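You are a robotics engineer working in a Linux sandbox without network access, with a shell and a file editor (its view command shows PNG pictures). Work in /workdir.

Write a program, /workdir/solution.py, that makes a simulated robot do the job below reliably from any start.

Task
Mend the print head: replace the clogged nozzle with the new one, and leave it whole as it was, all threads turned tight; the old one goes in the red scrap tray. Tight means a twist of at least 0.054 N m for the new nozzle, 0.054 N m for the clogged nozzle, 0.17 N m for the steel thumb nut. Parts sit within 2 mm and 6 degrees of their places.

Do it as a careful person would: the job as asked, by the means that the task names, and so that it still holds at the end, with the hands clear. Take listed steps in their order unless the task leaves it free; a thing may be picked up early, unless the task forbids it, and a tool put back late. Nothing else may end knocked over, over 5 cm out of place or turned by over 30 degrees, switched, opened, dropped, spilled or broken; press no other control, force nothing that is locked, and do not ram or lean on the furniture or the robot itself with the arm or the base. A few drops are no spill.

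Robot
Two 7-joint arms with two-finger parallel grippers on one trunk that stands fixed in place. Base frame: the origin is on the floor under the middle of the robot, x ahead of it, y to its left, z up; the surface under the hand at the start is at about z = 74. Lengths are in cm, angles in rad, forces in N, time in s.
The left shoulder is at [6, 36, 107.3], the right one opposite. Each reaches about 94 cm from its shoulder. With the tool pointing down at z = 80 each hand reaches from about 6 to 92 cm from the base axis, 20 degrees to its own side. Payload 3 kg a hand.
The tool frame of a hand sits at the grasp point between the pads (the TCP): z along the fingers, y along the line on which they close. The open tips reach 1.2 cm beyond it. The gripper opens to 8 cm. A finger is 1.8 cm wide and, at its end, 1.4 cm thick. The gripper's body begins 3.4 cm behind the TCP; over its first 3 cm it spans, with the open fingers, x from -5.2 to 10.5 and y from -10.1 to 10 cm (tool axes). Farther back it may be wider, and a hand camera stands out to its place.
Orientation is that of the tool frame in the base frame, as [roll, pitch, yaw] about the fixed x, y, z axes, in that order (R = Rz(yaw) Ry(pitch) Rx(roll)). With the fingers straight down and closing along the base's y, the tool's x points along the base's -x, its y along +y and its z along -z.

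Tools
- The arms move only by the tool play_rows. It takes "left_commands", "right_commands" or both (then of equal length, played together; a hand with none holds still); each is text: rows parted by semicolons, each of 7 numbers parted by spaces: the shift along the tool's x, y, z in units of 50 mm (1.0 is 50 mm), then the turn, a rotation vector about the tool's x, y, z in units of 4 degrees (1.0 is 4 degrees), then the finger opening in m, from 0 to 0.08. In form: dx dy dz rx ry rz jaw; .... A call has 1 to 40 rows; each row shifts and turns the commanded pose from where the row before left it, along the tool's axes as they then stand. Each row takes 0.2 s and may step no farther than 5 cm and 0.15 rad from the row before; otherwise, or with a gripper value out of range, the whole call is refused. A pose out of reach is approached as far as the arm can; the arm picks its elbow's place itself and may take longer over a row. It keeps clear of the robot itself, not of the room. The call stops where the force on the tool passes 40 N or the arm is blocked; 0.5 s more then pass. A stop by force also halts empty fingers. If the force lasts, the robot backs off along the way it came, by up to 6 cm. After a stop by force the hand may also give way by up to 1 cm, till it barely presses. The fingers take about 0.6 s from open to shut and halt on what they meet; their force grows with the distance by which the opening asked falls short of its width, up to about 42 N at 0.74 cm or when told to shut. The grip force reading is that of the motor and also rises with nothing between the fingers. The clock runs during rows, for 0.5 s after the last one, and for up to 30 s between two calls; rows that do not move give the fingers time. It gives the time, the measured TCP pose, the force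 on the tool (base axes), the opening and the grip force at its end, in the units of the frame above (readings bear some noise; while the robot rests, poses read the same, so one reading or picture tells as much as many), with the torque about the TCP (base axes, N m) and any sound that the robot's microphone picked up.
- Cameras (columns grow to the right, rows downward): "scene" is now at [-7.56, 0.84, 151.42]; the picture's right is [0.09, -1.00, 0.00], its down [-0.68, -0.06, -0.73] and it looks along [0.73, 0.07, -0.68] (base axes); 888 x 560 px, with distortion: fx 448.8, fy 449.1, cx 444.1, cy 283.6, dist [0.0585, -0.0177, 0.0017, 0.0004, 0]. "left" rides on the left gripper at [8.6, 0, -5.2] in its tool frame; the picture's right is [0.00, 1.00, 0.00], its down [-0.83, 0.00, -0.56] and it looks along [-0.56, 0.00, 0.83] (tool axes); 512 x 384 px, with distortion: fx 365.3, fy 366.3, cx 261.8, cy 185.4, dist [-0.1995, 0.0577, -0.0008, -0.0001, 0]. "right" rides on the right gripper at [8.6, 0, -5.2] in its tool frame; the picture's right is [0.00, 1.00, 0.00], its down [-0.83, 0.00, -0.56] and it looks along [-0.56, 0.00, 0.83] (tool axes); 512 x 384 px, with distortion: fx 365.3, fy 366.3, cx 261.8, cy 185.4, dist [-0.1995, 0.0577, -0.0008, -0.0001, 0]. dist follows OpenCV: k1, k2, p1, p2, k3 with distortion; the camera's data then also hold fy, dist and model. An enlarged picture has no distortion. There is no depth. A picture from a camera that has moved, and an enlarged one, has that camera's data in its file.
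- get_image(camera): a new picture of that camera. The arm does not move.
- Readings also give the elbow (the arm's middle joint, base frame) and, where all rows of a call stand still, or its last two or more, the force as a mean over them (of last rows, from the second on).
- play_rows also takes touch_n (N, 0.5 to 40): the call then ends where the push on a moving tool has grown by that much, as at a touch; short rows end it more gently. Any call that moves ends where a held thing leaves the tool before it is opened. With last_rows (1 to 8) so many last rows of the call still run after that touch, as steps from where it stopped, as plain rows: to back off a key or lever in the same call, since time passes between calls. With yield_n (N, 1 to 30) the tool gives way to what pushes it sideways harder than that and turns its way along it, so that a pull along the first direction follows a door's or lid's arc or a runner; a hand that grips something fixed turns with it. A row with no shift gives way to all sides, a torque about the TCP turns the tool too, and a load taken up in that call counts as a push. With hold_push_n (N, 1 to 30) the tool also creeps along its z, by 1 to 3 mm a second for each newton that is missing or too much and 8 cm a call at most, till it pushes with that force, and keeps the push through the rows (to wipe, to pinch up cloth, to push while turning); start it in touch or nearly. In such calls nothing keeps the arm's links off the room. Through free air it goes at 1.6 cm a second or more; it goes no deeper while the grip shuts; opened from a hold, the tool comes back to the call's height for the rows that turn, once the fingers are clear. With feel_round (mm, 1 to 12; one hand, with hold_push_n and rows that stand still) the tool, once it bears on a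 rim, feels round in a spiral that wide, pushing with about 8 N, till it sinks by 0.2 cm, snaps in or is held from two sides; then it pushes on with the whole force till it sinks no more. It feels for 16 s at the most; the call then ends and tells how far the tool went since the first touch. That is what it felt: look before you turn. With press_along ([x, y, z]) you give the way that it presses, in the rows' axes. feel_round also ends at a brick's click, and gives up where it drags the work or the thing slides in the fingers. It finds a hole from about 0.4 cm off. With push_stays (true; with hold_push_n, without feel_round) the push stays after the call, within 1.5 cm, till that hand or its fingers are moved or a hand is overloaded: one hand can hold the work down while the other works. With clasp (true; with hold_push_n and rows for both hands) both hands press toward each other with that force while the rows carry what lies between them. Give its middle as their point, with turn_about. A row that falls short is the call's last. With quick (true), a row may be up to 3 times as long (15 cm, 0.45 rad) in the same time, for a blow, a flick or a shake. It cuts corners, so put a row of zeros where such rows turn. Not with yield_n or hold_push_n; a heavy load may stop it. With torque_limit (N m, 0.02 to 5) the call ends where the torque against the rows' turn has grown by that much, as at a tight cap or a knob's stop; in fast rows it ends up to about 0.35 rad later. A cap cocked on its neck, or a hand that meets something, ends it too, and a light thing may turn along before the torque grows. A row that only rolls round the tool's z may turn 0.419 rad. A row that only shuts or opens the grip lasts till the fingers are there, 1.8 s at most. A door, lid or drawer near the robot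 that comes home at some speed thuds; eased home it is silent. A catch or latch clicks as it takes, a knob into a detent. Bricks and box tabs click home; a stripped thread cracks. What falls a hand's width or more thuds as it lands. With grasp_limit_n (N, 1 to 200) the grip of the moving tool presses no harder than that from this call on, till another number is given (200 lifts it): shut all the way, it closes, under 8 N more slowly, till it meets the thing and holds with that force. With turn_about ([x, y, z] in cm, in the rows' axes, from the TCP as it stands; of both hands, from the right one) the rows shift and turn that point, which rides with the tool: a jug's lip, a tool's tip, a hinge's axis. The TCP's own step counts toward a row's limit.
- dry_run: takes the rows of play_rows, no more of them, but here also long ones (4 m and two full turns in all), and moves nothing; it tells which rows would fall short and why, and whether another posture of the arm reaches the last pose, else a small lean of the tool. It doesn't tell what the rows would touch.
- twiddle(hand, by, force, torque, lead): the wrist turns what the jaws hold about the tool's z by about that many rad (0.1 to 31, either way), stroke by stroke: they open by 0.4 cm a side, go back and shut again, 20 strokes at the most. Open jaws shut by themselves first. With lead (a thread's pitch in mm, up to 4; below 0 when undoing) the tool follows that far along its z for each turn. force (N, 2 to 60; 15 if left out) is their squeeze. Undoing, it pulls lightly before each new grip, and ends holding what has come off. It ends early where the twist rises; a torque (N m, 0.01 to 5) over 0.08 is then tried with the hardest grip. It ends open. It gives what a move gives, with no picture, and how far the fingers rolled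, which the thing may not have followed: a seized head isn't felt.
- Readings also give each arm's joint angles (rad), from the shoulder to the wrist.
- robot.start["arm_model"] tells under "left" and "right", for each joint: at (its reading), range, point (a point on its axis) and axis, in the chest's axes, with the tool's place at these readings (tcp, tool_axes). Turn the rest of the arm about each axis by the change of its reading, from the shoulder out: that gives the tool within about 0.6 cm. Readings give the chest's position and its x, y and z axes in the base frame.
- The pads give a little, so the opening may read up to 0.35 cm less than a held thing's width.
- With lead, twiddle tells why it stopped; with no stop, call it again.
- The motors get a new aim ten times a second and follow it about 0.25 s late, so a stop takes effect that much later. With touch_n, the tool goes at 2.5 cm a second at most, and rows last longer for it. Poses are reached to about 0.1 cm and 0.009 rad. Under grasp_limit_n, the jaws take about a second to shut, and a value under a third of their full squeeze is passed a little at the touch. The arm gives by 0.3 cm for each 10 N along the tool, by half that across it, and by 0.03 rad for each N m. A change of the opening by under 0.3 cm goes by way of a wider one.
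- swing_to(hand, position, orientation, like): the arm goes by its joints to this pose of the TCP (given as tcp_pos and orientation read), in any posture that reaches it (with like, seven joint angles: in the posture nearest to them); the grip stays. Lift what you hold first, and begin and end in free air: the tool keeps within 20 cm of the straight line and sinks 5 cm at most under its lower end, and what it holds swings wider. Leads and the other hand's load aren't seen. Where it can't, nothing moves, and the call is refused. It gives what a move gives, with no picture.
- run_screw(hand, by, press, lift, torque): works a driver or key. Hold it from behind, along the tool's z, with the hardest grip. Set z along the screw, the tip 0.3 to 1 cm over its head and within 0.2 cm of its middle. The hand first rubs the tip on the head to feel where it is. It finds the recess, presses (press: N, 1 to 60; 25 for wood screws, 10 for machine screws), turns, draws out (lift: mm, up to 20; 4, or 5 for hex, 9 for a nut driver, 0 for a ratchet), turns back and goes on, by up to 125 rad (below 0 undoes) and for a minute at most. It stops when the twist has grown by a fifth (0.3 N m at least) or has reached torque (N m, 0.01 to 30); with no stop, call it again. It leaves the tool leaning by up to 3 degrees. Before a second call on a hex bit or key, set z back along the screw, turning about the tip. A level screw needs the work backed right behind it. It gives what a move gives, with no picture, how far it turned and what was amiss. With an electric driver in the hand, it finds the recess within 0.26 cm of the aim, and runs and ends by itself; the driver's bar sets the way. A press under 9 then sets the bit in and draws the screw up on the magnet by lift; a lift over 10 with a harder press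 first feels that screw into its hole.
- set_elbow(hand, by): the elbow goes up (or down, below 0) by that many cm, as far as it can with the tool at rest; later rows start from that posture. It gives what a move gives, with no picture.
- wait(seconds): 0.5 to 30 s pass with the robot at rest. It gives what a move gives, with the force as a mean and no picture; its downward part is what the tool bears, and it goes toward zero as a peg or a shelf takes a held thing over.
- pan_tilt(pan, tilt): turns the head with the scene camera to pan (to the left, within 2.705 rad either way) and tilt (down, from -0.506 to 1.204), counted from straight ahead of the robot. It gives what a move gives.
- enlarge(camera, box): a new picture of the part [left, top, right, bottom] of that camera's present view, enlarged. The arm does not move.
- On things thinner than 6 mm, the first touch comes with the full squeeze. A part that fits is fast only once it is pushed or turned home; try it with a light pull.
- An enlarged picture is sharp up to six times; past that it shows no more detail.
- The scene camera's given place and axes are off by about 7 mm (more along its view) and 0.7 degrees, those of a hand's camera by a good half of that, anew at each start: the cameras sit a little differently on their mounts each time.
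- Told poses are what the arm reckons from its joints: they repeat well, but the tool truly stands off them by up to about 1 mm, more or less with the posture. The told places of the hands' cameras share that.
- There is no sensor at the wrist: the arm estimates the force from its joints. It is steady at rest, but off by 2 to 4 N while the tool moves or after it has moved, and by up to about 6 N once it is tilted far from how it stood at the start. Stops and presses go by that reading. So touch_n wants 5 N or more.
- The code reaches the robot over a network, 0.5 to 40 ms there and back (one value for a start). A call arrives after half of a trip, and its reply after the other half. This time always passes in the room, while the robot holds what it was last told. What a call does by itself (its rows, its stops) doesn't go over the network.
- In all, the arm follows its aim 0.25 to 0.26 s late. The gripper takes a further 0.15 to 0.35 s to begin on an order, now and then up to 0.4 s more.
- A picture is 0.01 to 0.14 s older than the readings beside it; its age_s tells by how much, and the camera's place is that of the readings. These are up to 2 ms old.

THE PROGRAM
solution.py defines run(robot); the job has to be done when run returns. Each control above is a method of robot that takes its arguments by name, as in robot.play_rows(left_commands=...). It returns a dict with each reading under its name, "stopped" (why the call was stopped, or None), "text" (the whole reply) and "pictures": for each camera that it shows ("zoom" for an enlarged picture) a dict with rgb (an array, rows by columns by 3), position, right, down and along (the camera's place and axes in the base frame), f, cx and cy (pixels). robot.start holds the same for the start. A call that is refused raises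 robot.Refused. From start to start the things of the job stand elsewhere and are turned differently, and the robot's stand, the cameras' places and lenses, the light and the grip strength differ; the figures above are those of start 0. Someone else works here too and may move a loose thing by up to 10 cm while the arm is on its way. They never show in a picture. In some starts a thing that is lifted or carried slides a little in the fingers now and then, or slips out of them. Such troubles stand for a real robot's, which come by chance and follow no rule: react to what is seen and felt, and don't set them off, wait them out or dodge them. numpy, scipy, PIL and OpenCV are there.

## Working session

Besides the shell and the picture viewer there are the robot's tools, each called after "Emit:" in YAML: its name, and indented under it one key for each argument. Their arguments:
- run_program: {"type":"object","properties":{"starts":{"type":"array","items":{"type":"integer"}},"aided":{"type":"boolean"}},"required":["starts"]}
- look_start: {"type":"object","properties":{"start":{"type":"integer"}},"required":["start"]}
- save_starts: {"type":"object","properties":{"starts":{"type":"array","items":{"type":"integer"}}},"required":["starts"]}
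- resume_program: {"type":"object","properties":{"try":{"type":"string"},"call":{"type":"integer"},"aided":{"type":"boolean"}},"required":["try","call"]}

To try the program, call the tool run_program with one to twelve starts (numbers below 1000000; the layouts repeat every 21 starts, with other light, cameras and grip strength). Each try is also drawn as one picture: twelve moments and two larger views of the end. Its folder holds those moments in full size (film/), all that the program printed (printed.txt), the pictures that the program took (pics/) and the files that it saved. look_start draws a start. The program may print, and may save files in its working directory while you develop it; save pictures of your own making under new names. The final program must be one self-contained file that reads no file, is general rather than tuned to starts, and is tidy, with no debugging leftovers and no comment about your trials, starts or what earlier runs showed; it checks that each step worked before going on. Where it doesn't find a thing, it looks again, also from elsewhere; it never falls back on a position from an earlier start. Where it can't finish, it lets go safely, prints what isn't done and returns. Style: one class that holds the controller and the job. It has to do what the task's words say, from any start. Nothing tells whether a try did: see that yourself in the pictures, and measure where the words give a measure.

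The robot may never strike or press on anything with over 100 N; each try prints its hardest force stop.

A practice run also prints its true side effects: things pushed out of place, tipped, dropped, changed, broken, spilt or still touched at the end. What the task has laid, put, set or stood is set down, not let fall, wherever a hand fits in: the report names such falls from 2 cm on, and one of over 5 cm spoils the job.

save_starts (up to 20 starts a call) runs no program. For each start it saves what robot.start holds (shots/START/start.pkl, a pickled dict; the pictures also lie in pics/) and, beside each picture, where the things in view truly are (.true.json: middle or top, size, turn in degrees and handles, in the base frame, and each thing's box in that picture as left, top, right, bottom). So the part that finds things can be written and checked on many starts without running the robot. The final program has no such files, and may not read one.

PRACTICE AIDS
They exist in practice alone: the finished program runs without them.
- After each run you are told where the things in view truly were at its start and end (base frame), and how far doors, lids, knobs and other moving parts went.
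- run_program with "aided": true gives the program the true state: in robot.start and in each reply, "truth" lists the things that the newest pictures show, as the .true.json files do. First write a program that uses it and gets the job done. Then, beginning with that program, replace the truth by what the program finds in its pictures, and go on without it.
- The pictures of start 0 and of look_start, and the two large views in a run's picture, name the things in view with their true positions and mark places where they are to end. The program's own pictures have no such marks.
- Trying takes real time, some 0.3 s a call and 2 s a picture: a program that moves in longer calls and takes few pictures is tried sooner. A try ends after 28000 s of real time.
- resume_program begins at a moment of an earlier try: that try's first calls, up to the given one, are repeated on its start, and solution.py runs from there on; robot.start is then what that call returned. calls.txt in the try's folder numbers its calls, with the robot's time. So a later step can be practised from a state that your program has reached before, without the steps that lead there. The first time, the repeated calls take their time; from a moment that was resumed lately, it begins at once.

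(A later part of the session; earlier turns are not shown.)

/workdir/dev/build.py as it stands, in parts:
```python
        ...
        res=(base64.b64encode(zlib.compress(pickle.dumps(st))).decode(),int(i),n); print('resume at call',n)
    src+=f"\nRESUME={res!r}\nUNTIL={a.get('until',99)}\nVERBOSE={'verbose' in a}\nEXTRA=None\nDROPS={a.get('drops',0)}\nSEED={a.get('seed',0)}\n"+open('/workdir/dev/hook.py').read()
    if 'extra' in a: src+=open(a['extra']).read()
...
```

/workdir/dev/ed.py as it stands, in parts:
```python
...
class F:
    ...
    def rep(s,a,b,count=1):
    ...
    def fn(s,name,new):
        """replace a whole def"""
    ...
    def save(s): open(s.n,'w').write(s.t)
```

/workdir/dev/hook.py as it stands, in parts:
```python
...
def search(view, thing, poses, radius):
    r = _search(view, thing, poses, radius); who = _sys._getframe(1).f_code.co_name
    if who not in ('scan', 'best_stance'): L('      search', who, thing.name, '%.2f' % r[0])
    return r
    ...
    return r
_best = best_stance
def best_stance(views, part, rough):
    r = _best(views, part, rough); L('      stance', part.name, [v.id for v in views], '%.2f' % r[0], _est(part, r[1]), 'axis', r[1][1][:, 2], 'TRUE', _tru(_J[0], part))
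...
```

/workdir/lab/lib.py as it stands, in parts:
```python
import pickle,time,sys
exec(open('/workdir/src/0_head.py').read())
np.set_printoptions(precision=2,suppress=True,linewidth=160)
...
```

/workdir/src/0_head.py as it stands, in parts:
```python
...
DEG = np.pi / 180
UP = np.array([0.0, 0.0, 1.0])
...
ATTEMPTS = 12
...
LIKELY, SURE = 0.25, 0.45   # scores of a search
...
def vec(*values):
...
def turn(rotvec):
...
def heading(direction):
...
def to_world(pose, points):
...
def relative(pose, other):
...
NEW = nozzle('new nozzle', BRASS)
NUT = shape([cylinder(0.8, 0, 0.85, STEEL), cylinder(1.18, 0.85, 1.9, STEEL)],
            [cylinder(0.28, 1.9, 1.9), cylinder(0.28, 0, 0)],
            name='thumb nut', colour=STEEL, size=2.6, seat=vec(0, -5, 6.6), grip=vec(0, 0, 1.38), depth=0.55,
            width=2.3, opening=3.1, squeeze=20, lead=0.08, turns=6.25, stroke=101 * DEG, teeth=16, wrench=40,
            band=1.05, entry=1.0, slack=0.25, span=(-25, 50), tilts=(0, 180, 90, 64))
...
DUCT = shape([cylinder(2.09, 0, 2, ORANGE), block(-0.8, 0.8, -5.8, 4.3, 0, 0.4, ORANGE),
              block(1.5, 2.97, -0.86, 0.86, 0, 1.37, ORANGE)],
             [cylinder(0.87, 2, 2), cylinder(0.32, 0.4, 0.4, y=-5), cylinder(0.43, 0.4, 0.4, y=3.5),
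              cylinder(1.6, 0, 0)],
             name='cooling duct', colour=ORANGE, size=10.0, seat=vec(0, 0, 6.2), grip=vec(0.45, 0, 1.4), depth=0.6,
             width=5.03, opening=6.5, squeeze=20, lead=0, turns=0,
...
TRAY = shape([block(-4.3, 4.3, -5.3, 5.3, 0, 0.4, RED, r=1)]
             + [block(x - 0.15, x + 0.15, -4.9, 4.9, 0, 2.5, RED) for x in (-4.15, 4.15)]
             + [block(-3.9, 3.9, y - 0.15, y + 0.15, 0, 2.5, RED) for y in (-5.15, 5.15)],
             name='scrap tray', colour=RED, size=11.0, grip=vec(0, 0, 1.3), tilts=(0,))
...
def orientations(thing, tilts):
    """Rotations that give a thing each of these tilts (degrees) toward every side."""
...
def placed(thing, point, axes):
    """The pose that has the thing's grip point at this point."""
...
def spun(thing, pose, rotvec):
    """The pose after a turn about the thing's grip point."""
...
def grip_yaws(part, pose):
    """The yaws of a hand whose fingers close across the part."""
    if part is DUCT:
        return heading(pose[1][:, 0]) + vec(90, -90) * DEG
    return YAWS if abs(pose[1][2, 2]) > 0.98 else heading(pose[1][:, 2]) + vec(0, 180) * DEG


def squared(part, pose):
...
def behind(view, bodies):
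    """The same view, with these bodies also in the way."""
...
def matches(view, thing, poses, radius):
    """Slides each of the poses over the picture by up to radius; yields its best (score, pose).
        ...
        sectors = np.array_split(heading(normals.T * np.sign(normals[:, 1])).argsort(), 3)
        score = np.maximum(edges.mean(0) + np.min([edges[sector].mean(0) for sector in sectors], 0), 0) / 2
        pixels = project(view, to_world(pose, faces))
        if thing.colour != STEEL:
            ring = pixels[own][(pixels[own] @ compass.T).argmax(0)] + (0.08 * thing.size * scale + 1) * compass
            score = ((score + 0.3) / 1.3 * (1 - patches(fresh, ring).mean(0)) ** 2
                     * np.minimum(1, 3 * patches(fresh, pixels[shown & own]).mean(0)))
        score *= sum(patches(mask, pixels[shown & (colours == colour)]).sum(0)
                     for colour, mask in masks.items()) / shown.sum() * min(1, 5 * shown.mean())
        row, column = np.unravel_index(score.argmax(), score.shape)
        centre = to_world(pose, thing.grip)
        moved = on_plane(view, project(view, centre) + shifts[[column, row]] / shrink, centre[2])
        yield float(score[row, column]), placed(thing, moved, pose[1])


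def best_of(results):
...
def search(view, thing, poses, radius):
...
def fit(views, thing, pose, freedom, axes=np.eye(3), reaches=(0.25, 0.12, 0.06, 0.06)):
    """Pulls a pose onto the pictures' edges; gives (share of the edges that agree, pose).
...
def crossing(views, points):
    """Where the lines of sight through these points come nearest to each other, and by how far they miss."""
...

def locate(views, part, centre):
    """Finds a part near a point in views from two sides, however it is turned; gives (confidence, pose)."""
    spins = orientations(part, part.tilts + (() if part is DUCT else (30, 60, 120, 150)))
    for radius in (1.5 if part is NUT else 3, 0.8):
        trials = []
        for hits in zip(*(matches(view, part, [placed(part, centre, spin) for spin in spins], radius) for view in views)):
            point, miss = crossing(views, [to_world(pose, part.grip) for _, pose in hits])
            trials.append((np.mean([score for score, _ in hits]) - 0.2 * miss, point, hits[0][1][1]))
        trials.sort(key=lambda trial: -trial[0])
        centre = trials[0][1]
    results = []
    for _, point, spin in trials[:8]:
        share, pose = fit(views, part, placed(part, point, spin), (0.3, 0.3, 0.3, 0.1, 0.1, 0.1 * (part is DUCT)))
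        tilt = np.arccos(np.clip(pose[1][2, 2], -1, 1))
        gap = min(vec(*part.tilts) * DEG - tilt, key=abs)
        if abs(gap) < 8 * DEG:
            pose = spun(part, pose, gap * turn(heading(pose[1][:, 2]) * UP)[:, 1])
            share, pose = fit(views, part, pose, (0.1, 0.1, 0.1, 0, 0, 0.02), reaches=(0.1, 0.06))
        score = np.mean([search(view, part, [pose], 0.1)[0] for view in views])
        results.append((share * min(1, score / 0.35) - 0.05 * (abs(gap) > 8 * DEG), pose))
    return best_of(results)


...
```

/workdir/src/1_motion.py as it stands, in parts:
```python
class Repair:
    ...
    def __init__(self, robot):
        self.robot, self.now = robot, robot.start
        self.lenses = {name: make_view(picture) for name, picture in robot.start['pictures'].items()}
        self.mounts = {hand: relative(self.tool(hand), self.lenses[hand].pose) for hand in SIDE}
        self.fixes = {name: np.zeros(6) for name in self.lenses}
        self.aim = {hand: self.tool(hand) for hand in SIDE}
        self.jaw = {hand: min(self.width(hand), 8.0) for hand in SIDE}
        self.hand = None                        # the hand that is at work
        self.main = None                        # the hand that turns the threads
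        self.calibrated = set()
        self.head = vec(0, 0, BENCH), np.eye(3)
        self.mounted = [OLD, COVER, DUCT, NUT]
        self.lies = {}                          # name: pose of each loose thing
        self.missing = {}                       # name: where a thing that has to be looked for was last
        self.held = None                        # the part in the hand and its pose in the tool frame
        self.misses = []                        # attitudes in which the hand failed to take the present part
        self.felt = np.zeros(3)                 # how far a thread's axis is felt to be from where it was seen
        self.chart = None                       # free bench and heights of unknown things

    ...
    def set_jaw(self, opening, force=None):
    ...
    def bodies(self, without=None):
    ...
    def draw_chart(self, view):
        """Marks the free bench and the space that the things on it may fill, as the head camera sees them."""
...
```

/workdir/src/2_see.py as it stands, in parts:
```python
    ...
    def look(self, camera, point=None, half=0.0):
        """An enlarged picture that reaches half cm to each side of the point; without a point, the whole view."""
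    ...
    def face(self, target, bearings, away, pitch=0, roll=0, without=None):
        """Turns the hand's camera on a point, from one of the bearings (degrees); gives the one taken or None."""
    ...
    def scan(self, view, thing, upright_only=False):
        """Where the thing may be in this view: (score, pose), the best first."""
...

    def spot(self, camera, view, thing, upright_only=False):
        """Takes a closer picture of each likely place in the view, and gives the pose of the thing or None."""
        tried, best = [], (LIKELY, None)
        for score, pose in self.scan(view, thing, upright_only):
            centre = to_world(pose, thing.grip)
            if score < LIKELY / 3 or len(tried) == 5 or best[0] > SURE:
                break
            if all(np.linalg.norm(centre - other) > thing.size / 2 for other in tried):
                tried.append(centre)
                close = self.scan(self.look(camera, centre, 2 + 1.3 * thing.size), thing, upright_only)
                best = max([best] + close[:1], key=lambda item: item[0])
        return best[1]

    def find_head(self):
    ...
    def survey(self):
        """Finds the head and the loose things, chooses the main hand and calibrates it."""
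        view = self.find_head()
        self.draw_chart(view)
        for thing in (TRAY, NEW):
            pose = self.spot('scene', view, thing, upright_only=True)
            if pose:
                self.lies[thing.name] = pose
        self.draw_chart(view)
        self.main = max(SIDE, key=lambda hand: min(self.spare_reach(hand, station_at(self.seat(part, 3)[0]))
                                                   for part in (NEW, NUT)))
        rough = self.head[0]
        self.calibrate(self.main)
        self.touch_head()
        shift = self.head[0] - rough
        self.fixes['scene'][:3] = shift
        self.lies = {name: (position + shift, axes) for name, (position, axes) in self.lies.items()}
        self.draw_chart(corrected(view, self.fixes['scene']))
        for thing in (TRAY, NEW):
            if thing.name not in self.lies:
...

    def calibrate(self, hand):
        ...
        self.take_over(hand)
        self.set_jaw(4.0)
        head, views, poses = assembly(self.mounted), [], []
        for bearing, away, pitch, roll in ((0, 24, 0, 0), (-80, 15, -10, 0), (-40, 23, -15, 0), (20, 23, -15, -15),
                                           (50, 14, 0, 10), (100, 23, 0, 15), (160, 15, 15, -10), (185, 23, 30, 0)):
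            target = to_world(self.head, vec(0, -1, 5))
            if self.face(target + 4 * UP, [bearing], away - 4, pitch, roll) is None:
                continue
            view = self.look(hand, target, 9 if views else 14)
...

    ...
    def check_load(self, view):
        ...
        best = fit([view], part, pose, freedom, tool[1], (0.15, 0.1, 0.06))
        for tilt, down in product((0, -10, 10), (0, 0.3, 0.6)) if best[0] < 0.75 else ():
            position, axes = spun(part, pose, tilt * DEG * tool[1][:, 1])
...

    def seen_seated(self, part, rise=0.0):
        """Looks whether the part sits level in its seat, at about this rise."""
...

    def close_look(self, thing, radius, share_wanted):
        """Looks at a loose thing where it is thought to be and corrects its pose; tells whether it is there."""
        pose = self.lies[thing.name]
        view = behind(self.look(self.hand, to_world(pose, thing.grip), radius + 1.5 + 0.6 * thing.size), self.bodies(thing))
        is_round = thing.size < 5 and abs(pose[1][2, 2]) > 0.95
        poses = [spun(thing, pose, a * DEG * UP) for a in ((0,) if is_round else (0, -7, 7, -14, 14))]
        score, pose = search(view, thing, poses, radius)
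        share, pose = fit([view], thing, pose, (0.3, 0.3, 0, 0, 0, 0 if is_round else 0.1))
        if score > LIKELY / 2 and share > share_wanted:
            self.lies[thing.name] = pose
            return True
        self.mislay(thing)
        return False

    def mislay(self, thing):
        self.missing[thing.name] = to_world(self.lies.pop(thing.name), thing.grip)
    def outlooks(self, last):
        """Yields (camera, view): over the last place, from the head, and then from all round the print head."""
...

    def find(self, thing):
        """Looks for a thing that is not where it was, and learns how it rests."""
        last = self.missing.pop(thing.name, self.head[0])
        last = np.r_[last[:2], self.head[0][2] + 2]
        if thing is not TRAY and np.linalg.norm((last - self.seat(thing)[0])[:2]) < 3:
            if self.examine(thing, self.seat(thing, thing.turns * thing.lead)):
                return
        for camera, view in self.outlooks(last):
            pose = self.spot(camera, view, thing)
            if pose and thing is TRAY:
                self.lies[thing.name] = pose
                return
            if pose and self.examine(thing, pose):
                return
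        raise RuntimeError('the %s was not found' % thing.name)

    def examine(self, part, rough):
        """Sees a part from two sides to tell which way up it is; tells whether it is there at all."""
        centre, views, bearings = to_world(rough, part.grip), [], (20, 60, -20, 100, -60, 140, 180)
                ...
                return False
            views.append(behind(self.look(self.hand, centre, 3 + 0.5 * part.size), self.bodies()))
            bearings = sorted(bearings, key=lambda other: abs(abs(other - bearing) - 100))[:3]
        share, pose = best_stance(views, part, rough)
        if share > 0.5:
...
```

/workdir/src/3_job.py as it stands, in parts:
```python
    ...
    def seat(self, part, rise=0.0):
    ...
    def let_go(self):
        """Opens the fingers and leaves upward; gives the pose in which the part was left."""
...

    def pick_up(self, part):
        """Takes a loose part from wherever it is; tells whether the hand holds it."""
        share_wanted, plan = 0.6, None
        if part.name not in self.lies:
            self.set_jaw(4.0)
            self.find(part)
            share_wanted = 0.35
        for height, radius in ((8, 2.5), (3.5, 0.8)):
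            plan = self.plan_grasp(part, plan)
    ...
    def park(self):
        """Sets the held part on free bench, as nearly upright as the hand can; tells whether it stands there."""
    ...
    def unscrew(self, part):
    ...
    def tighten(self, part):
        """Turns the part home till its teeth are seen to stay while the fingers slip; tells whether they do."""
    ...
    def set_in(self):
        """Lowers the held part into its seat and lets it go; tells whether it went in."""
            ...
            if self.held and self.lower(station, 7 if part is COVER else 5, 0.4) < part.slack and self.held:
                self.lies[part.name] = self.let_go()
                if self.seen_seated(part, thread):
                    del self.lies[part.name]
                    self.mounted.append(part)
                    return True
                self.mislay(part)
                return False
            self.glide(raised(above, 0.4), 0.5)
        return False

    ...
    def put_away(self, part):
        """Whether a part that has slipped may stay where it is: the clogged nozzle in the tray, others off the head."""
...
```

View /workdir/tmp/m.png

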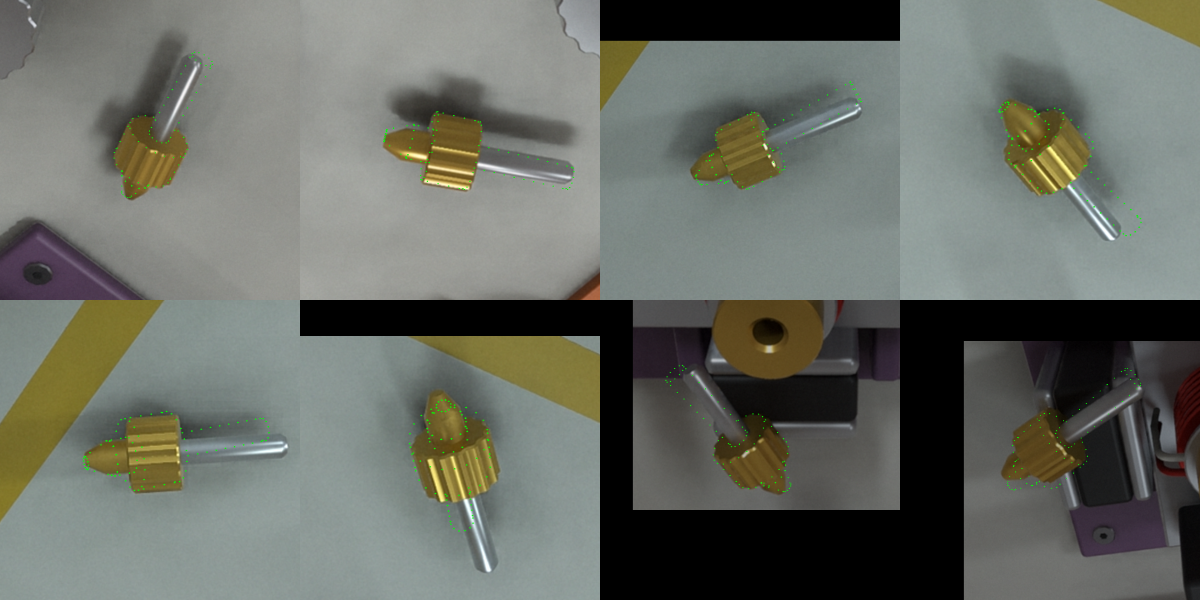

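```bash
cd /workdir && cat > tmp/e.py <<'EOF'
exec(open('/workdir/dev/ed.py').read())
F('0_head.py').fn('locate','''
def judged(views, part, pose):
    """Fits a part's pose, and takes a tilt near one of its resting tilts to be that; gives (confidence, pose)."""
    share, pose = fit(views, part, pose, (0.3, 0.3, 0.3, 0.1, 0.1, 0.1 * (part is DUCT)))
    gap = min(vec(*part.tilts) * DEG - np.arccos(np.clip(pose[1][2, 2], -1, 1)), key=abs)
    if abs(gap) < 8 * DEG:
        pose = spun(part, pose, gap * turn(heading(pose[1][:, 2]) * UP)[:, 1])
        share, pose = fit(views, part, pose, (0.1, 0.1, 0.1, 0, 0, 0.02), reaches=(0.1, 0.06))
    score = np.mean([search(view, part, [pose], 0.1)[0] for view in views])
    return share * min(1, score / 0.35) - 0.05 * (abs(gap) > 8 * DEG), pose


def locate(views, part, centre):
    """Finds a part near a point in views from two sides, however it is turned; gives (confidence, pose)."""
    spins = orientations(part, part.tilts + (() if part is DUCT else (30, 60, 120, 150)))
    for radius in (1.5 if part is NUT else 3, 0.8):
        trials = []
        for hits in zip(*(matches(view, part, [placed(part, centre, spin) for spin in spins], radius) for view in views)):
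            point, miss = crossing(views, [to_world(pose, part.grip) for _, pose in hits])
            trials.append((np.mean([score for score, _ in hits]) - 0.2 * miss, point, hits[0][1][1]))
        trials.sort(key=lambda trial: -trial[0])
        centre = trials[0][1]
    best = best_of(judged(views, part, placed(part, point, spin)) for _, point, spin in trials[:8])
    for angle in (20, 10, 10):
        if 0.25 < best[0] < 0.75:
            axes = best[1][1].T[:3 if part is DUCT else 2]
            best = best_of([best] + [judged(views, part, spun(part, best[1], angle * DEG * axis))
                                     for axis in np.vstack([axes, -axes])])
    return best
''').save()
F('2_see.py').rep("3 + 0.5 * part.size), self.bodies()))","4 + 0.5 * part.size), self.bodies()))").rep("best_stance(views, part, rough)","locate(views, part, centre)").save()
t=open('/workdir/dev/hook.py').read()
t=t.replace("_best = best_stance\ndef best_stance(","_best = locate\ndef locate(").replace("('scan', 'best_stance')","('scan', 'locate', 'judged', '<listcomp>')")
open('/workdir/dev/hook.py','w').write(t)
EOF
python3 tmp/e.py && time python3 lab/t3.py '023*' '024*'
```

```text
PRESENT [0.   0.42 0.46 0.51 0.51 0.59 0.67 0.68 0.69 0.69 0.74 0.75 0.75 0.76 0.77 0.77 0.77 0.78 0.78 0.79 0.79 0.79 0.81 0.81 0.82 0.84 0.84 0.84 0.85 0.85 0.85
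 0.86 0.87 0.87 0.88 0.88 0.88 0.89 0.89 0.9  0.9  0.9  0.9  0.93 0.95]
4/15:119 cooling 0.51 err 1.77 dtilt 0 (true 17) rough 1.7 7s
4/15:140 cooling 0.51 err 1.75 dtilt 0 (true 17) rough 1.9 6s
4/15:147 cooling 0.46 err 1.67 dtilt -5 (true 17) rough 1.7 6s
4/8:228 new 0.00 err 4.28 dtilt 0 (true 90) rough 4.2 3s
4/8:271 new 0.59 err 0.10 dtilt 0 (true 90) rough 3.4 4s
4/8:285 new 0.42 err 2.14 dtilt -31 (true 90) rough 4.2 4s
ABSENT [0.24 0.26 0.29 0.33 0.39 0.42 0.48 0.84]
4/14:286 clogged 0.48 err 19.00 dtilt -59 (true 90) rough 21.3 4s
4/8:207 new 0.84 err 0.11 dtilt 0 (true 90) rough 4.7 5s
real	2m8.871s
user	4m11.250s
sys	0m2.738s
```

```bash
cd /workdir && python3 lab/t5.py 4/15:119 4/15:147 4/8:285 4/14:286
```

```text
4/15:119 0.51 [0.35, 0.29] [np.float64(0.59), np.float64(0.64)]
4/15:147 0.46 [0.36, 0.32] [np.float64(0.55), np.float64(0.53)]
4/8:285 0.42 [0.26, 0.36] [np.float64(0.57), np.float64(0.49)]
4/14:286 0.48 [0.27, 0.2] [np.float64(0.75), np.float64(0.79)]
```

View /workdir/tmp/m.png

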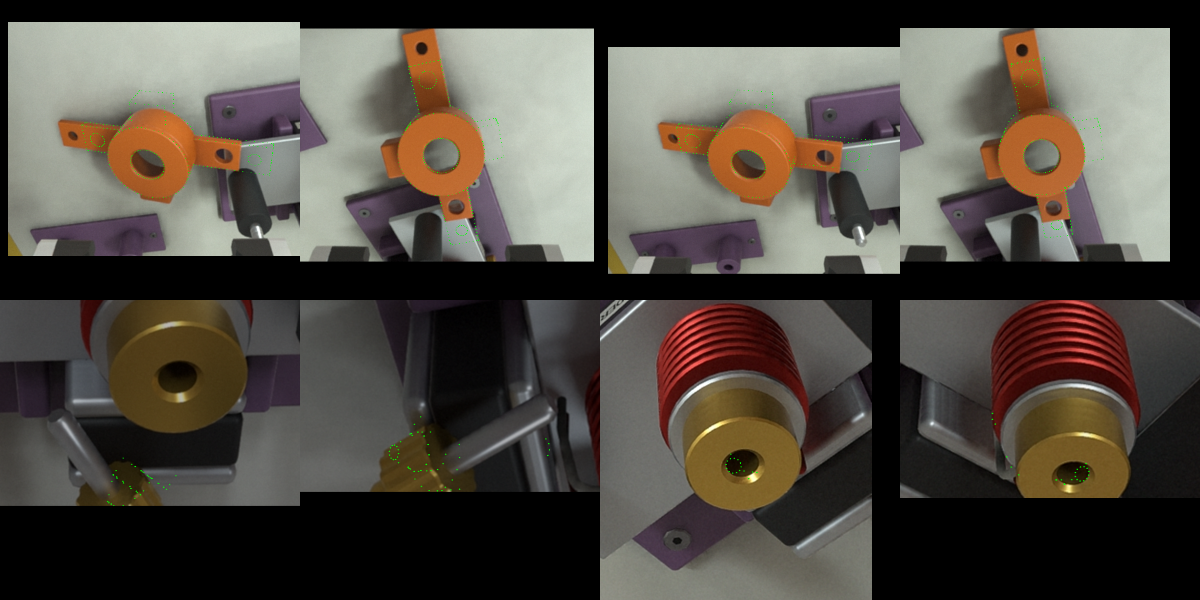

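```bash
cd /workdir && cat > tmp/e.py <<'EOF'
exec(open('/workdir/dev/ed.py').read())
f=F('0_head.py')
f.rep("""    spins = orientations(part, part.tilts + (() if part is DUCT else (30, 60, 120, 150)))
""","""    if part is DUCT:
        spins = [spin @ turn([lean * DEG, 0, 0]) for spin in orientations(part, part.tilts) for lean in (0, -20, 20)]
    else:
        spins = orientations(part, part.tilts + (30, 60, 120, 150))
""").rep("min(1, 5 * shown.mean())","min(1, 4 * shown.mean())")
f.rep("""    for radius in (1.5 if part is NUT else 3, 0.8):
        trials = []""","""    for radius in (1.5 if part is NUT else 3, 0.8):
        trials = []""").save()
f=F('2_see.py')
f.fn('spot','''
    def spot(self, camera, view, thing, upright_only=False):
        """Takes a closer picture of each likely place in the view; gives the poses that hold up, the best first."""
        tried, found = [], []
        for score, pose in self.scan(view, thing, upright_only):
            centre = to_world(pose, thing.grip)
            if score < LIKELY / 3 or len(tried) == 5 or found and best_of(found)[0] > SURE:
                break
            if all(np.linalg.norm(centre - other) > thing.size / 2 for other in tried + self.ruled_out):
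                tried.append(centre)
                found += self.scan(self.look(camera, centre, 2 + 1.3 * thing.size), thing, upright_only)[:1]
        return [pose for score, pose in sorted(found, key=lambda item: -item[0]) if score > LIKELY]
''')
f.rep("""            pose = self.spot('scene', view, thing, upright_only=True)
            if pose:
                self.lies[thing.name] = pose
""","""            for pose in self.spot('scene', view, thing, upright_only=True)[:1]:
                self.lies[thing.name] = pose
""")
f.rep("""        for thing in (TRAY, NEW):
            if thing.name not in self.lies:
                self.find(thing)
                self.draw_chart(view)
""","""        self.set_jaw(4.0)
        if TRAY.name not in self.lies:
            self.find(TRAY)
        if NEW.name not in self.lies or not self.examine(NEW, self.lies.pop(NEW.name)):
            self.find(NEW)
        self.draw_chart(view)
""")
f.rep("product((0, -10, 10), (0, 0.3, 0.6))","product((0, -10, 10), (0, 0.3, 0.6, -0.3))")
f.fn('close_look','''
    def close_look(self, thing, radius, share_wanted):
        """Looks at a loose thing where it is thought to be and corrects its pose; tells whether it is there."""
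        pose = self.lies[thing.name]
        view = behind(self.look(self.hand, to_world(pose, thing.grip), radius + 1.5 + 0.6 * thing.size), self.bodies(thing))
        is_round = thing.size < 5 and abs(pose[1][2, 2]) > 0.95
        poses = [spun(thing, pose, a * DEG * UP) for a in ((0,) if is_round else (0, -7, 7, -14, 14))]
        share, pose = best_of(fit([view], thing, start, (0.3, 0.3, 0, 0, 0, 0 if is_round else 0.1))
                              for start in (pose, search(view, thing, poses, radius)[1]))
        if share > share_wanted and search(view, thing, [pose], 0.1)[0] > LIKELY / 2:
            self.lies[thing.name] = pose
            return True
        self.mislay(thing)
        return False
''')
f.fn('find','''
    def find(self, thing):
        """Looks for a thing that is not where it was, and learns how it rests."""
        last = self.missing.pop(thing.name, self.head[0])
        last = np.r_[last[:2], self.head[0][2] + 2]
        self.ruled_out = []
        if thing is not TRAY and np.linalg.norm((last - self.seat(thing)[0])[:2]) < 3:
            if self.examine(thing, self.seat(thing, thing.turns * thing.lead)):
                return
        for camera, view in self.outlooks(last):
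            for pose in self.spot(camera, view, thing):
                if thing is TRAY:
                    self.lies[thing.name] = pose
                if thing is TRAY or self.examine(thing, pose):
                    return
                self.ruled_out.append(to_world(pose, thing.grip))
        raise RuntimeError('the %s was not found' % thing.name)
''')
f.fn('examine','''
    def examine(self, part, pose):
        """Sees a part from two sides to tell just where and which way up it is; tells whether it is there at all."""
        for bearings in ((20, 60, -20, 100, -60, 140, 180), (160, 120, -40, 80, 0, 40, -80)):
            centre, views = to_world(pose, part.grip), []
            for _ in range(2):
                bearing = self.face(centre, bearings, 15 + 0.4 * part.size)
                if bearing is None:
                    return False
                views.append(behind(self.look(self.hand, centre, 4 + 0.5 * part.size), self.bodies()))
                bearings = sorted(bearings, key=lambda other: abs(abs(other - bearing) - 100))[:3]
            confidence, pose = locate(views, part, centre)
            if not 0.35 < confidence < 0.6:
                break
        if confidence > 0.5:
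            self.lies[part.name] = pose
        return confidence > 0.5
''')
f.save()
F('1_motion.py').rep("""        self.held = None                        # the part in the hand""","""        self.ruled_out = []                     # places at which the thing that is looked for is not
        self.held = None                        # the part in the hand""").save()
f=F('3_job.py')
f.rep("""                self.lies[part.name] = self.let_go()
                if self.seen_seated(part, thread):
                    del self.lies[part.name]
                    self.mounted.append(part)
                    return True
                self.mislay(part)
                return False
""","""                self.lies[part.name] = self.let_go()
                if self.seen_seated(part, thread):
                    return True
                self.mislay(part)
                return False
""")
f.fn('put_on','''
    def in_seat(self, part):
        """Whether a part that had to be looked for turns out to sit in its seat."""
        if self.held or part.name in self.lies:
            return False
        self.set_jaw(4.0)
        self.find(part)
        shift, spin = relative(self.seat(part, part.turns * part.lead), self.lies[part.name])
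        return np.linalg.norm(shift) < 0.25 and spin[2, 2] > np.cos(5 * DEG) and (part is not DUCT or spin[0, 0] > 0.99)

    def put_on(self, part):
        for _ in range(ATTEMPTS):
            if self.in_seat(part) or (self.held or self.pick_up(part)) and self.set_in():
                del self.lies[part.name]
                self.mounted.append(part)
                if not part.lead or self.tighten(part):
                    return
                self.unscrew(part)
            elif self.held:
                self.park()
        raise RuntimeError('the %s does not go into its seat' % part.name)
''')
f.save()
EOF
python3 tmp/e.py && grep -n "share_wanted" src/*.py && time python3 lab/t3.py '024*15' '024*14' '024*8'
```

```text
src/2_see.py:179:    def close_look(self, thing, radius, share_wanted):
src/2_see.py:187:        if share > share_wanted and search(view, thing, [pose], 0.1)[0] > LIKELY / 2:
src/3_job.py:75:        share_wanted, plan = 0.6, None
src/3_job.py:79:            share_wanted = 0.35
src/3_job.py:91:            if not self.close_look(part, radius, share_wanted):
src/3_job.py:92:                return self.miss(part, plan.station) if share_wanted < 0.5 else False
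PRESENT [0.   0.4  0.59 0.69 0.76 0.78 0.78 0.84 0.84 0.84 0.85 0.85 0.85 0.86 0.87 0.87 0.87 0.88 0.88 0.89 0.9  0.9  0.9  0.9 ]
4/8:228 new 0.00 err 4.28 dtilt 0 (true 90) rough 4.2 2s
4/8:271 new 0.59 err 0.10 dtilt 0 (true 90) rough 3.4 4s
4/8:285 new 0.40 err 2.14 dtilt -31 (true 90) rough 4.2 3s
ABSENT [0.   0.   0.21 0.22 0.24 0.32 0.38 0.84]
4/8:207 new 0.84 err 0.11 dtilt 0 (true 90) rough 4.7 4s
real	0m59.197s
user	1m55.162s
sys	0m1.094s
```

```bash
cd /workdir && cat > tmp/e.py <<'EOF'
exec(open('/workdir/dev/ed.py').read())
f=F('3_job.py')
f.rep('''    def pick_up(self, part):
        """Takes a loose part from wherever it is; tells whether the hand holds it."""
        share_wanted, plan = 0.6, None
        if part.name not in self.lies:
            self.set_jaw(4.0)
            self.find(part)
            share_wanted = 0.35
''','''    def pick_up(self, part, just_found):
        """Takes a loose part; tells whether the hand holds it."""
        plan = None
''')
f.rep("""            if not self.close_look(part, radius, share_wanted):
                return self.miss(part, plan.station) if share_wanted < 0.5 else False
""","""            if not self.close_look(part, radius, 0.35 if just_found else 0.55):
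                return self.miss(part, plan.station) if just_found else False
""")
f.rep("""                self.set_jaw(4.0)
                self.find(part)
                if self.put_away(part):
                    return
            if (self.held or self.pick_up(part)) and""","""                self.find(part)
                if self.put_away(part):
                    return
            if (self.held or self.pick_up(part, True)) and""")
f.fn('in_seat','''
    def in_seat(self, part):
        shift, spin = relative(self.seat(part, part.turns * part.lead), self.lies[part.name])
        return np.linalg.norm(shift) < 0.25 and spin[2, 2] > np.cos(5 * DEG) and (part is not DUCT or spin[0, 0] > 0.99)
''')
f.rep("""            if self.in_seat(part) or (self.held or self.pick_up(part)) and self.set_in():
""","""            sought = not self.held and part.name not in self.lies
            if sought:
                self.find(part)
            if sought and self.in_seat(part) or (self.held or self.pick_up(part, sought)) and self.set_in():
""").save()
F('2_see.py').rep("""        self.ruled_out = []
        if thing""","""        self.ruled_out = []
        if not self.held:
            self.set_jaw(4.0)
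        if thing""").save()
EOF
python3 tmp/e.py && python3 dev/build.py && python3 -m pyflakes solution.py 2>/dev/null | head
```

```text
(no output)
```

Emit:
run_program:
  starts: [31,41,35,26,23,29,28,33,36,40]
  aided: true

```text
start 31: the program ran to its end; ended at 671 s after 369 calls; force stops 0; side effects: none; picture: runs/025_start31/film.png
truly, at the start (base frame, cm): cooling duct middle [76.4, 5.2, 81.2], turned -90.0 degrees; new nozzle middle [80.7, 3.0, 76.6], turned -95.0 degrees; silicone heater cover middle [76.0, 6.0, 80.7], turned -90.0 degrees; steel thumb nut middle [76.0, 1.0, 81.5], turned -90.0 degrees; clogged nozzle middle [76.0, 6.0, 80.4], turned -90.0 degrees; red scrap tray top [77.0, 21.5, 74.4], turned -90.0 degrees; printed plant pot middle [65.0, -24.0, 76.4], turned -90.0 degrees; printed impeller middle [65.0, -33.0, 75.3], turned -70.0 degrees; shipping label middle [84.2, -29.3, 81.5], turned -45.0 degrees; red scrap tray middle [77.0, 21.5, 75.2], turned -90.0 degrees
truly, at the end (base frame, cm): cooling duct middle [76.4, 5.3, 81.2], turned -90.0 degrees; new nozzle middle [76.0, 6.0, 80.4], turned -99.0 degrees; silicone heater cover middle [76.0, 6.0, 80.7], turned -116.0 degrees; steel thumb nut middle [76.0, 1.0, 81.5], turned -38.0 degrees; clogged nozzle middle [77.7, 21.4, 75.2], turned 150.0 degrees; red scrap tray top [77.0, 21.5, 74.4], turned -90.0 degrees
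truly, parts that move: small shipping carton left bottom flap turns from 90 (shut) to 0 (open) degrees: 0 at the start, 0 to 0 on the way, 0 at the end; small shipping carton left wall turns from 90 (shut) to 0 (open) degrees: 2 at the start, 2 to 2 on the way, 2 at the end; small shipping carton left top flap turns from 90 (shut) to 0 (open) degrees: 0 at the start, 0 to 0 on the way, 0 at the end
{'finds': 2, 'parks': 3, 'setins': 4}
done #369 t671 real 739

start 41: the program ran to its end; ended at 648 s after 399 calls; force stops 0; side effects: none; picture: runs/025_start41/film.png
truly, at the start (base frame, cm): cooling duct middle [81.4, 10.2, 81.2], turned -90.0 degrees; new nozzle middle [77.3, 12.3, 76.6], turned -53.0 degrees; silicone heater cover middle [81.0, 11.0, 80.7], turned -90.0 degrees; steel thumb nut middle [81.0, 6.0, 81.5], turned -90.0 degrees; clogged nozzle middle [81.0, 11.0, 80.4], turned -90.0 degrees; red scrap tray top [82.0, 26.5, 74.4], turned -90.0 degrees; printed plant pot middle [70.0, -19.0, 76.4], turned -90.0 degrees; printed impeller middle [70.0, -28.0, 75.3], turned -70.0 degrees; shipping label middle [89.2, -24.3, 81.5], turned -45.0 degrees; small shipping carton left bottom flap middle [69.5, -43.0, 74.8], turned to 0.0 degrees (shut 90.0, open 0.0); label feeder middle [91.1, -22.4, 77.7], turned -45.0 degrees; small shipping carton left wall middle [78.0, -43.0, 74.8], turned to 2.0 degrees (shut 90.0, open 0.0); small shipping carton front bottom flap middle [69.1, -46.5, 74.2], turned to 0.0 degrees (shut 90.0, open 0.0); small shipping carton middle [78.0, -46.5, 74.2], turned -90.0 degrees; small shipping carton left top flap middle [86.5, -43.0, 74.8], turned to 0.0 degrees (shut 90.0, open 0.0)
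truly, at the end (base frame, cm): cooling duct middle [66.8, 9.8, 75.0], turned -100.0 degrees; new nozzle middle [77.3, 12.3, 76.6], turned -53.0 degrees; silicone heater cover middle [71.4, 20.9, 75.1], turned -90.0 degrees; steel thumb nut middle [72.9, -0.1, 74.9], turned -5.0 degrees; clogged nozzle middle [69.7, 29.5, 74.8], turned 171.0 degrees; red scrap tray top [82.3, 27.6, 74.4], turned -90.0 degrees
truly, parts that move: small shipping carton left bottom flap turns from 90 (shut) to 0 (open) degrees: 0 at the start, 0 to 0 on the way, 0 at the end; small shipping carton left wall turns from 90 (shut) to 0 (open) degrees: 2 at the start, 2 to 2 on the way, 2 at the end; small shipping carton front bottom flap turns from 90 (shut) to 0 (open) degrees: 0 at the start, 0 to 0 on the way, 0 at the end; small shipping carton left top flap turns from 90 (shut) to 0 (open) degrees: 0 at the start, 0 to 0 on the way, 0 at the end
FAILED take off the clogged nozzle #392 RuntimeError('the clogged nozzle could not be put away')
{'parks': 3}

start 35: the program ran to its end; ended at 284 s after 151 calls; force stops 0; side effects: none; picture: runs/025_start35/film.png
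truly, at the start (base frame, cm): cooling duct middle [76.4, 5.2, 81.2], turned -90.0 degrees; new nozzle middle [92.4, -13.4, 76.0], turned -5.0 degrees; silicone heater cover middle [76.0, 6.0, 80.7], turned -90.0 degrees; steel thumb nut middle [76.0, 1.0, 81.5], turned -90.0 degrees; clogged nozzle middle [76.0, 6.0, 80.4], turned -90.0 degrees; red scrap tray top [77.0, 21.5, 74.4], turned -90.0 degrees; printed plant pot middle [65.0, -24.0, 76.4], turned -90.0 degrees; printed impeller middle [65.0, -33.0, 75.3], turned -70.0 degrees; shipping label middle [84.2, -29.3, 81.5], turned -45.0 degrees; label feeder middle [86.1, -27.4, 77.7], turned -45.0 degrees; red scrap tray middle [77.0, 21.5, 75.2], turned -90.0 degrees; small shipping carton left bottom flap middle [64.5, -48.0, 74.8], turned to 0.0 degrees (shut 90.0, open 0.0); small shipping carton left wall middle [73.0, -48.0, 74.8], turned to 2.0 degrees (shut 90.0, open 0.0); small shipping carton front bottom flap middle [64.1, -51.5, 74.2], turned to 0.0 degrees (shut 90.0, open 0.0); small shipping carton middle [73.0, -51.5, 74.2], turned -90.0 degrees; small shipping carton left top flap middle [81.5, -48.0, 74.8], turned to 0.0 degrees (shut 90.0, open 0.0)
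truly, at the end (base frame, cm): cooling duct middle [76.4, 5.2, 81.2], turned -90.0 degrees; new nozzle middle [92.4, -13.4, 76.0], turned -5.0 degrees; silicone heater cover middle [76.0, 6.0, 80.7], turned -90.0 degrees; steel thumb nut middle [76.0, 1.0, 81.5], turned -90.0 degrees; clogged nozzle middle [76.0, 6.0, 80.4], turned -90.0 degrees; red scrap tray top [77.0, 21.5, 74.4], turned -90.0 degrees; small shipping carton left bottom flap middle [64.5, -48.0, 74.8], turned to 0.0 degrees (shut 90.0, open 0.0)
truly, parts that move: small shipping carton left bottom flap turns from 90 (shut) to 0 (open) degrees: 0 at the start, 0 to 0 on the way, 0 at the end; small shipping carton left wall turns from 90 (shut) to 0 (open) degrees: 2 at the start, 2 to 2 on the way, 2 at the end; small shipping carton front bottom flap turns from 90 (shut) to 0 (open) degrees: 0 at the start, 0 to 0 on the way, 0 at the end; small shipping carton left top flap turns from 90 (shut) to 0 (open) degrees: 0 at the start, 0 to 0 on the way, 0 at the end; small shipping carton front top flap turns from 90 (shut) to 0 (open) degrees: 0 at the start, 0 to 0 on the way, 0 at the end
FAILED survey the bench #148 RuntimeError('the new nozzle was not found')
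{'finds': 1}

start 26: the program ran to its end; ended at 851 s after 436 calls; force stops 0; side effects: none; picture: runs/025_start26/film.png
truly, at the start (base frame, cm): cooling duct middle [60.9, -16.5, 81.2], turned -45.0 degrees; new nozzle middle [86.5, -19.0, 76.0], turned -90.0 degrees; silicone heater cover middle [60.1, -16.3, 80.7], turned -45.0 degrees; steel thumb nut middle [63.6, -19.8, 81.5], turned -45.0 degrees; clogged nozzle middle [60.1, -16.3, 80.4], turned -45.0 degrees; red scrap tray top [72.6, -10.6, 74.4], turned -67.0 degrees; leaflet middle [84.2, 4.2, 87.3], turned -44.0 degrees; red scrap tray middle [72.6, -10.6, 75.2], turned -67.0 degrees
truly, at the end (base frame, cm): cooling duct middle [61.0, -16.5, 81.2], turned -45.0 degrees; new nozzle middle [60.1, -16.3, 80.4], turned -14.0 degrees; silicone heater cover middle [60.1, -16.3, 80.7], turned 14.0 degrees; steel thumb nut middle [63.6, -19.8, 81.5], turned -1.0 degrees; clogged nozzle middle [71.9, -10.6, 75.2], turned 112.0 degrees; red scrap tray top [72.6, -10.6, 74.4], turned -67.0 degrees
truly, parts that move: small shipping carton left top flap turns from 90 (shut) to 0 (open) degrees: 0 at the start, 0 to 0 on the way, 0 at the end; small shipping carton left wall turns from 90 (shut) to 0 (open) degrees: 2 at the start, 2 to 2 on the way, 2 at the end; small shipping carton front top flap turns from 90 (shut) to 0 (open) degrees: 0 at the start, 0 to 0 on the way, 0 at the end
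{'finds': 1, 'parks': 3, 'setins': 5}
done #436 t851 real 891

start 23: the program ran to its end; ended at 766 s after 400 calls; force stops 0; side effects: none; picture: runs/025_start23/film.png
truly, at the start (base frame, cm): cooling duct middle [76.4, -9.8, 81.2], turned -90.0 degrees; new nozzle middle [92.1, -30.4, 76.0], turned -131.0 degrees; silicone heater cover middle [76.0, -9.0, 80.7], turned -90.0 degrees; steel thumb nut middle [76.0, -14.0, 81.5], turned -90.0 degrees; clogged nozzle middle [76.0, -9.0, 80.4], turned -90.0 degrees; red scrap tray top [77.0, 6.5, 74.4], turned -90.0 degrees; printed plant pot middle [65.0, -39.0, 76.4], turned -90.0 degrees; red scrap tray middle [77.0, 6.5, 75.2], turned -90.0 degrees; printed impeller middle [65.0, -48.0, 75.3], turned -70.0 degrees; shipping label middle [84.2, -44.3, 81.5], turned -45.0 degrees
truly, at the end (base frame, cm): cooling duct middle [76.5, -9.8, 81.2], turned -91.0 degrees; new nozzle middle [76.0, -9.0, 80.4], turned -132.0 degrees; silicone heater cover middle [76.0, -9.0, 80.7], turned -88.0 degrees; steel thumb nut middle [76.0, -14.0, 81.5], turned -98.0 degrees; clogged nozzle middle [76.5, 7.3, 75.1], turned 137.0 degrees; red scrap tray top [77.6, 6.6, 74.4], turned -90.0 degrees; printed plant pot middle [65.0, -39.0, 76.4], turned -90.0 degrees
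truly, parts that move: small shipping carton left top flap turns from 90 (shut) to 0 (open) degrees: 0 at the start, 0 to 0 on the way, 0 at the end; small shipping carton left wall turns from 90 (shut) to 0 (open) degrees: 2 at the start, 2 to 2 on the way, 2 at the end; small shipping carton front top flap turns from 90 (shut) to 0 (open) degrees: 0 at the start, 0 to 0 on the way, 0 at the end; small shipping carton left bottom flap turns from 90 (shut) to 0 (open) degrees: 0 at the start, 0 to 0 on the way, 0 at the end
{'finds': 1, 'parks': 3, 'setins': 4}
done #400 t766 real 872

start 29: the program ran to its end; ended at 650 s after 346 calls; force stops 0; side effects: none; picture: runs/025_start29/film.png
truly, at the start (base frame, cm): cooling duct middle [68.0, -9.4, 81.2], turned -45.0 degrees; new nozzle middle [67.5, 2.6, 76.0], turned 89.0 degrees; silicone heater cover middle [67.2, -9.2, 80.7], turned -45.0 degrees; steel thumb nut middle [70.7, -12.7, 81.5], turned -45.0 degrees; clogged nozzle middle [67.2, -9.2, 80.4], turned -45.0 degrees; red scrap tray top [56.9, 2.5, 74.4], turned -45.0 degrees; leaflet middle [84.9, 14.4, 87.3], turned -48.0 degrees; red scrap tray middle [56.9, 2.5, 75.2], turned -45.0 degrees; printed plant pot middle [80.6, -38.2, 76.4], turned -45.0 degrees
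truly, at the end (base frame, cm): cooling duct middle [68.0, -9.5, 81.2], turned -45.0 degrees; new nozzle middle [67.2, -9.2, 80.4], turned 86.0 degrees; silicone heater cover middle [67.2, -9.2, 80.7], turned -4.0 degrees; steel thumb nut middle [70.7, -12.7, 81.5], turned -9.0 degrees; clogged nozzle middle [56.9, 2.5, 75.2], turned 121.0 degrees; red scrap tray top [56.9, 2.5, 74.4], turned -45.0 degrees
truly, parts that move: small shipping carton left wall turns from 90 (shut) to 0 (open) degrees: 2 at the start, 2 to 2 on the way, 2 at the end; small shipping carton left bottom flap turns from 90 (shut) to 0 (open) degrees: 0 at the start, 0 to 0 on the way, 0 at the end; small shipping carton left top flap turns from 90 (shut) to 0 (open) degrees: 0 at the start, 0 to 0 on the way, 0 at the end
{'finds': 1, 'parks': 3, 'setins': 4}
done #346 t650 real 731

start 28: the program ran to its end; ended at 674 s after 359 calls; force stops 0; side effects: none; picture: runs/025_start28/film.png
truly, at the start (base frame, cm): cooling duct middle [76.4, 10.2, 81.2], turned -90.0 degrees; new nozzle middle [87.4, 20.5, 76.0], turned -51.0 degrees; silicone heater cover middle [76.0, 11.0, 80.7], turned -90.0 degrees; steel thumb nut middle [76.0, 6.0, 81.5], turned -90.0 degrees; clogged nozzle middle [76.0, 11.0, 80.4], turned -90.0 degrees; red scrap tray top [77.0, 26.5, 74.4], turned -90.0 degrees; printed plant pot middle [65.0, -19.0, 76.4], turned -90.0 degrees; red scrap tray middle [77.0, 26.5, 75.2], turned -90.0 degrees; shipping label middle [84.2, -24.3, 81.5], turned -45.0 degrees; printed impeller middle [65.0, -28.0, 75.3], turned -70.0 degrees; label feeder middle [86.1, -22.4, 77.7], turned -45.0 degrees; small shipping carton left bottom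 flap middle [64.5, -43.0, 74.8], turned to 0.0 degrees (shut 90.0, open 0.0); small shipping carton left wall middle [73.0, -43.0, 74.8], turned to 2.0 degrees (shut 90.0, open 0.0)
truly, at the end (base frame, cm): cooling duct middle [76.5, 10.3, 81.2], turned -90.0 degrees; new nozzle middle [76.0, 11.0, 80.4], turned -63.0 degrees; silicone heater cover middle [76.0, 11.0, 80.7], turned -128.0 degrees; steel thumb nut middle [76.0, 6.0, 81.5], turned 49.0 degrees; clogged nozzle middle [74.7, 25.1, 75.2], turned 11.0 degrees; red scrap tray top [77.0, 26.5, 74.4], turned -90.0 degrees; small shipping carton left bottom flap middle [64.5, -43.0, 74.8], turned to 0.0 degrees (shut 90.0, open 0.0)
truly, parts that move: small shipping carton left bottom flap turns from 90 (shut) to 0 (open) degrees: 0 at the start, 0 to 0 on the way, 0 at the end; small shipping carton left wall turns from 90 (shut) to 0 (open) degrees: 2 at the start, 2 to 2 on the way, 2 at the end; small shipping carton left top flap turns from 90 (shut) to 0 (open) degrees: 0 at the start, 0 to 0 on the way, 0 at the end
{'finds': 1, 'misses': 1, 'parks': 3, 'setins': 4}
done #359 t674 real 772

start 33: the program ran to its end; ended at 765 s after 432 calls; force stops 0; side effects: none; picture: runs/025_start33/film.png
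truly, at the start (base frame, cm): cooling duct middle [68.0, -9.4, 81.2], turned -45.0 degrees; new nozzle middle [85.3, -11.5, 76.0], turned 30.0 degrees; silicone heater cover middle [67.2, -9.2, 80.7], turned -45.0 degrees; steel thumb nut middle [70.7, -12.7, 81.5], turned -45.0 degrees; clogged nozzle middle [67.2, -9.2, 80.4], turned -45.0 degrees; red scrap tray top [75.8, -3.2, 74.4], turned 131.0 degrees; leaflet middle [85.4, 14.4, 87.3], turned -39.0 degrees
truly, at the end (base frame, cm): cooling duct middle [68.0, -9.4, 81.2], turned -45.0 degrees; new nozzle middle [67.2, -9.2, 80.4], turned 25.0 degrees; silicone heater cover middle [67.2, -9.2, 80.7], turned 57.0 degrees; steel thumb nut middle [70.7, -12.7, 81.5], turned -4.0 degrees; clogged nozzle middle [74.2, -3.5, 75.1], turned 110.0 degrees; red scrap tray top [75.8, -3.2, 74.4], turned 131.0 degrees
truly, parts that move: small shipping carton left top flap turns from 90 (shut) to 0 (open) degrees: 0 at the start, 0 to 0 on the way, 0 at the end; small shipping carton left wall turns from 90 (shut) to 0 (open) degrees: 2 at the start, 2 to 2 on the way, 2 at the end; small shipping carton left bottom flap turns from 90 (shut) to 0 (open) degrees: 0 at the start, 0 to 0 on the way, 0 at the end; small shipping carton front top flap turns from 90 (shut) to 0 (open) degrees: 0 at the start, 0 to 0 on the way, 0 at the end
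{'finds': 2, 'misses': 1, 'parks': 4, 'setins': 5}
done #432 t765 real 873

start 36: the program ran to its end; ended at 696 s after 369 calls; force stops 0; side effects: none; picture: runs/025_start36/film.png
truly, at the start (base frame, cm): cooling duct middle [68.0, -9.4, 81.2], turned -45.0 degrees; new nozzle middle [71.5, 1.5, 76.0], turned 68.0 degrees; silicone heater cover middle [67.2, -9.2, 80.7], turned -45.0 degrees; steel thumb nut middle [70.7, -12.7, 81.5], turned -45.0 degrees; clogged nozzle middle [67.2, -9.2, 80.4], turned -45.0 degrees; red scrap tray top [56.9, 2.5, 74.4], turned -45.0 degrees; red scrap tray middle [56.9, 2.5, 75.2], turned -45.0 degrees; printed plant pot middle [80.6, -38.2, 76.4], turned -45.0 degrees; leaflet middle [86.0, 12.2, 87.3], turned -40.0 degrees
truly, at the end (base frame, cm): cooling duct middle [68.0, -9.5, 81.2], turned -45.0 degrees; new nozzle middle [67.2, -9.2, 80.4], turned 71.0 degrees; silicone heater cover middle [67.2, -9.2, 80.7], turned -17.0 degrees; steel thumb nut middle [70.7, -12.7, 81.5], turned -16.0 degrees; clogged nozzle middle [56.2, 2.9, 75.2], turned 123.0 degrees; red scrap tray top [57.0, 2.5, 74.4], turned -45.0 degrees
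truly, parts that move: small shipping carton left wall turns from 90 (shut) to 0 (open) degrees: 2 at the start, 2 to 2 on the way, 2 at the end; small shipping carton left bottom flap turns from 90 (shut) to 0 (open) degrees: 0 at the start, 0 to 0 on the way, 0 at the end; small shipping carton left top flap turns from 90 (shut) to 0 (open) degrees: 0 at the start, 0 to 0 on the way, 0 at the end
{'drops': 1, 'finds': 2, 'parks': 3, 'setins': 4}
done #369 t696 real 781

start 40: the program ran to its end; ended at 648 s after 337 calls; force stops 0; side effects: none; picture: runs/025_start40/film.png
truly, at the start (base frame, cm): cooling duct middle [75.1, -2.3, 81.2], turned -45.0 degrees; new nozzle middle [68.6, -8.4, 76.0], turned 176.0 degrees; silicone heater cover middle [74.2, -2.1, 80.7], turned -45.0 degrees; steel thumb nut middle [77.8, -5.7, 81.5], turned -45.0 degrees; clogged nozzle middle [74.2, -2.1, 80.4], turned -45.0 degrees; red scrap tray top [64.0, 9.5, 74.4], turned -45.0 degrees; red scrap tray middle [64.0, 9.5, 75.2], turned -45.0 degrees
truly, at the end (base frame, cm): cooling duct middle [75.1, -2.4, 81.2], turned -45.0 degrees; new nozzle middle [74.2, -2.1, 80.4], turned -179.0 degrees; silicone heater cover middle [74.2, -2.1, 80.7], turned -25.0 degrees; steel thumb nut middle [77.8, -5.7, 81.5], turned -9.0 degrees; clogged nozzle middle [65.0, 9.6, 75.2], turned -53.0 degrees; red scrap tray top [64.2, 9.7, 74.4], turned -45.0 degrees
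truly, parts that move: small shipping carton left wall turns from 90 (shut) to 0 (open) degrees: 2 at the start, 2 to 2 on the way, 2 at the end; small shipping carton left bottom flap turns from 90 (shut) to 0 (open) degrees: 0 at the start, 0 to 0 on the way, 0 at the end; small shipping carton left top flap turns from 90 (shut) to 0 (open) degrees: 0 at the start, 0 to 0 on the way, 0 at the end
{'parks': 3, 'setins': 4}
done #337 t648 real 729
```

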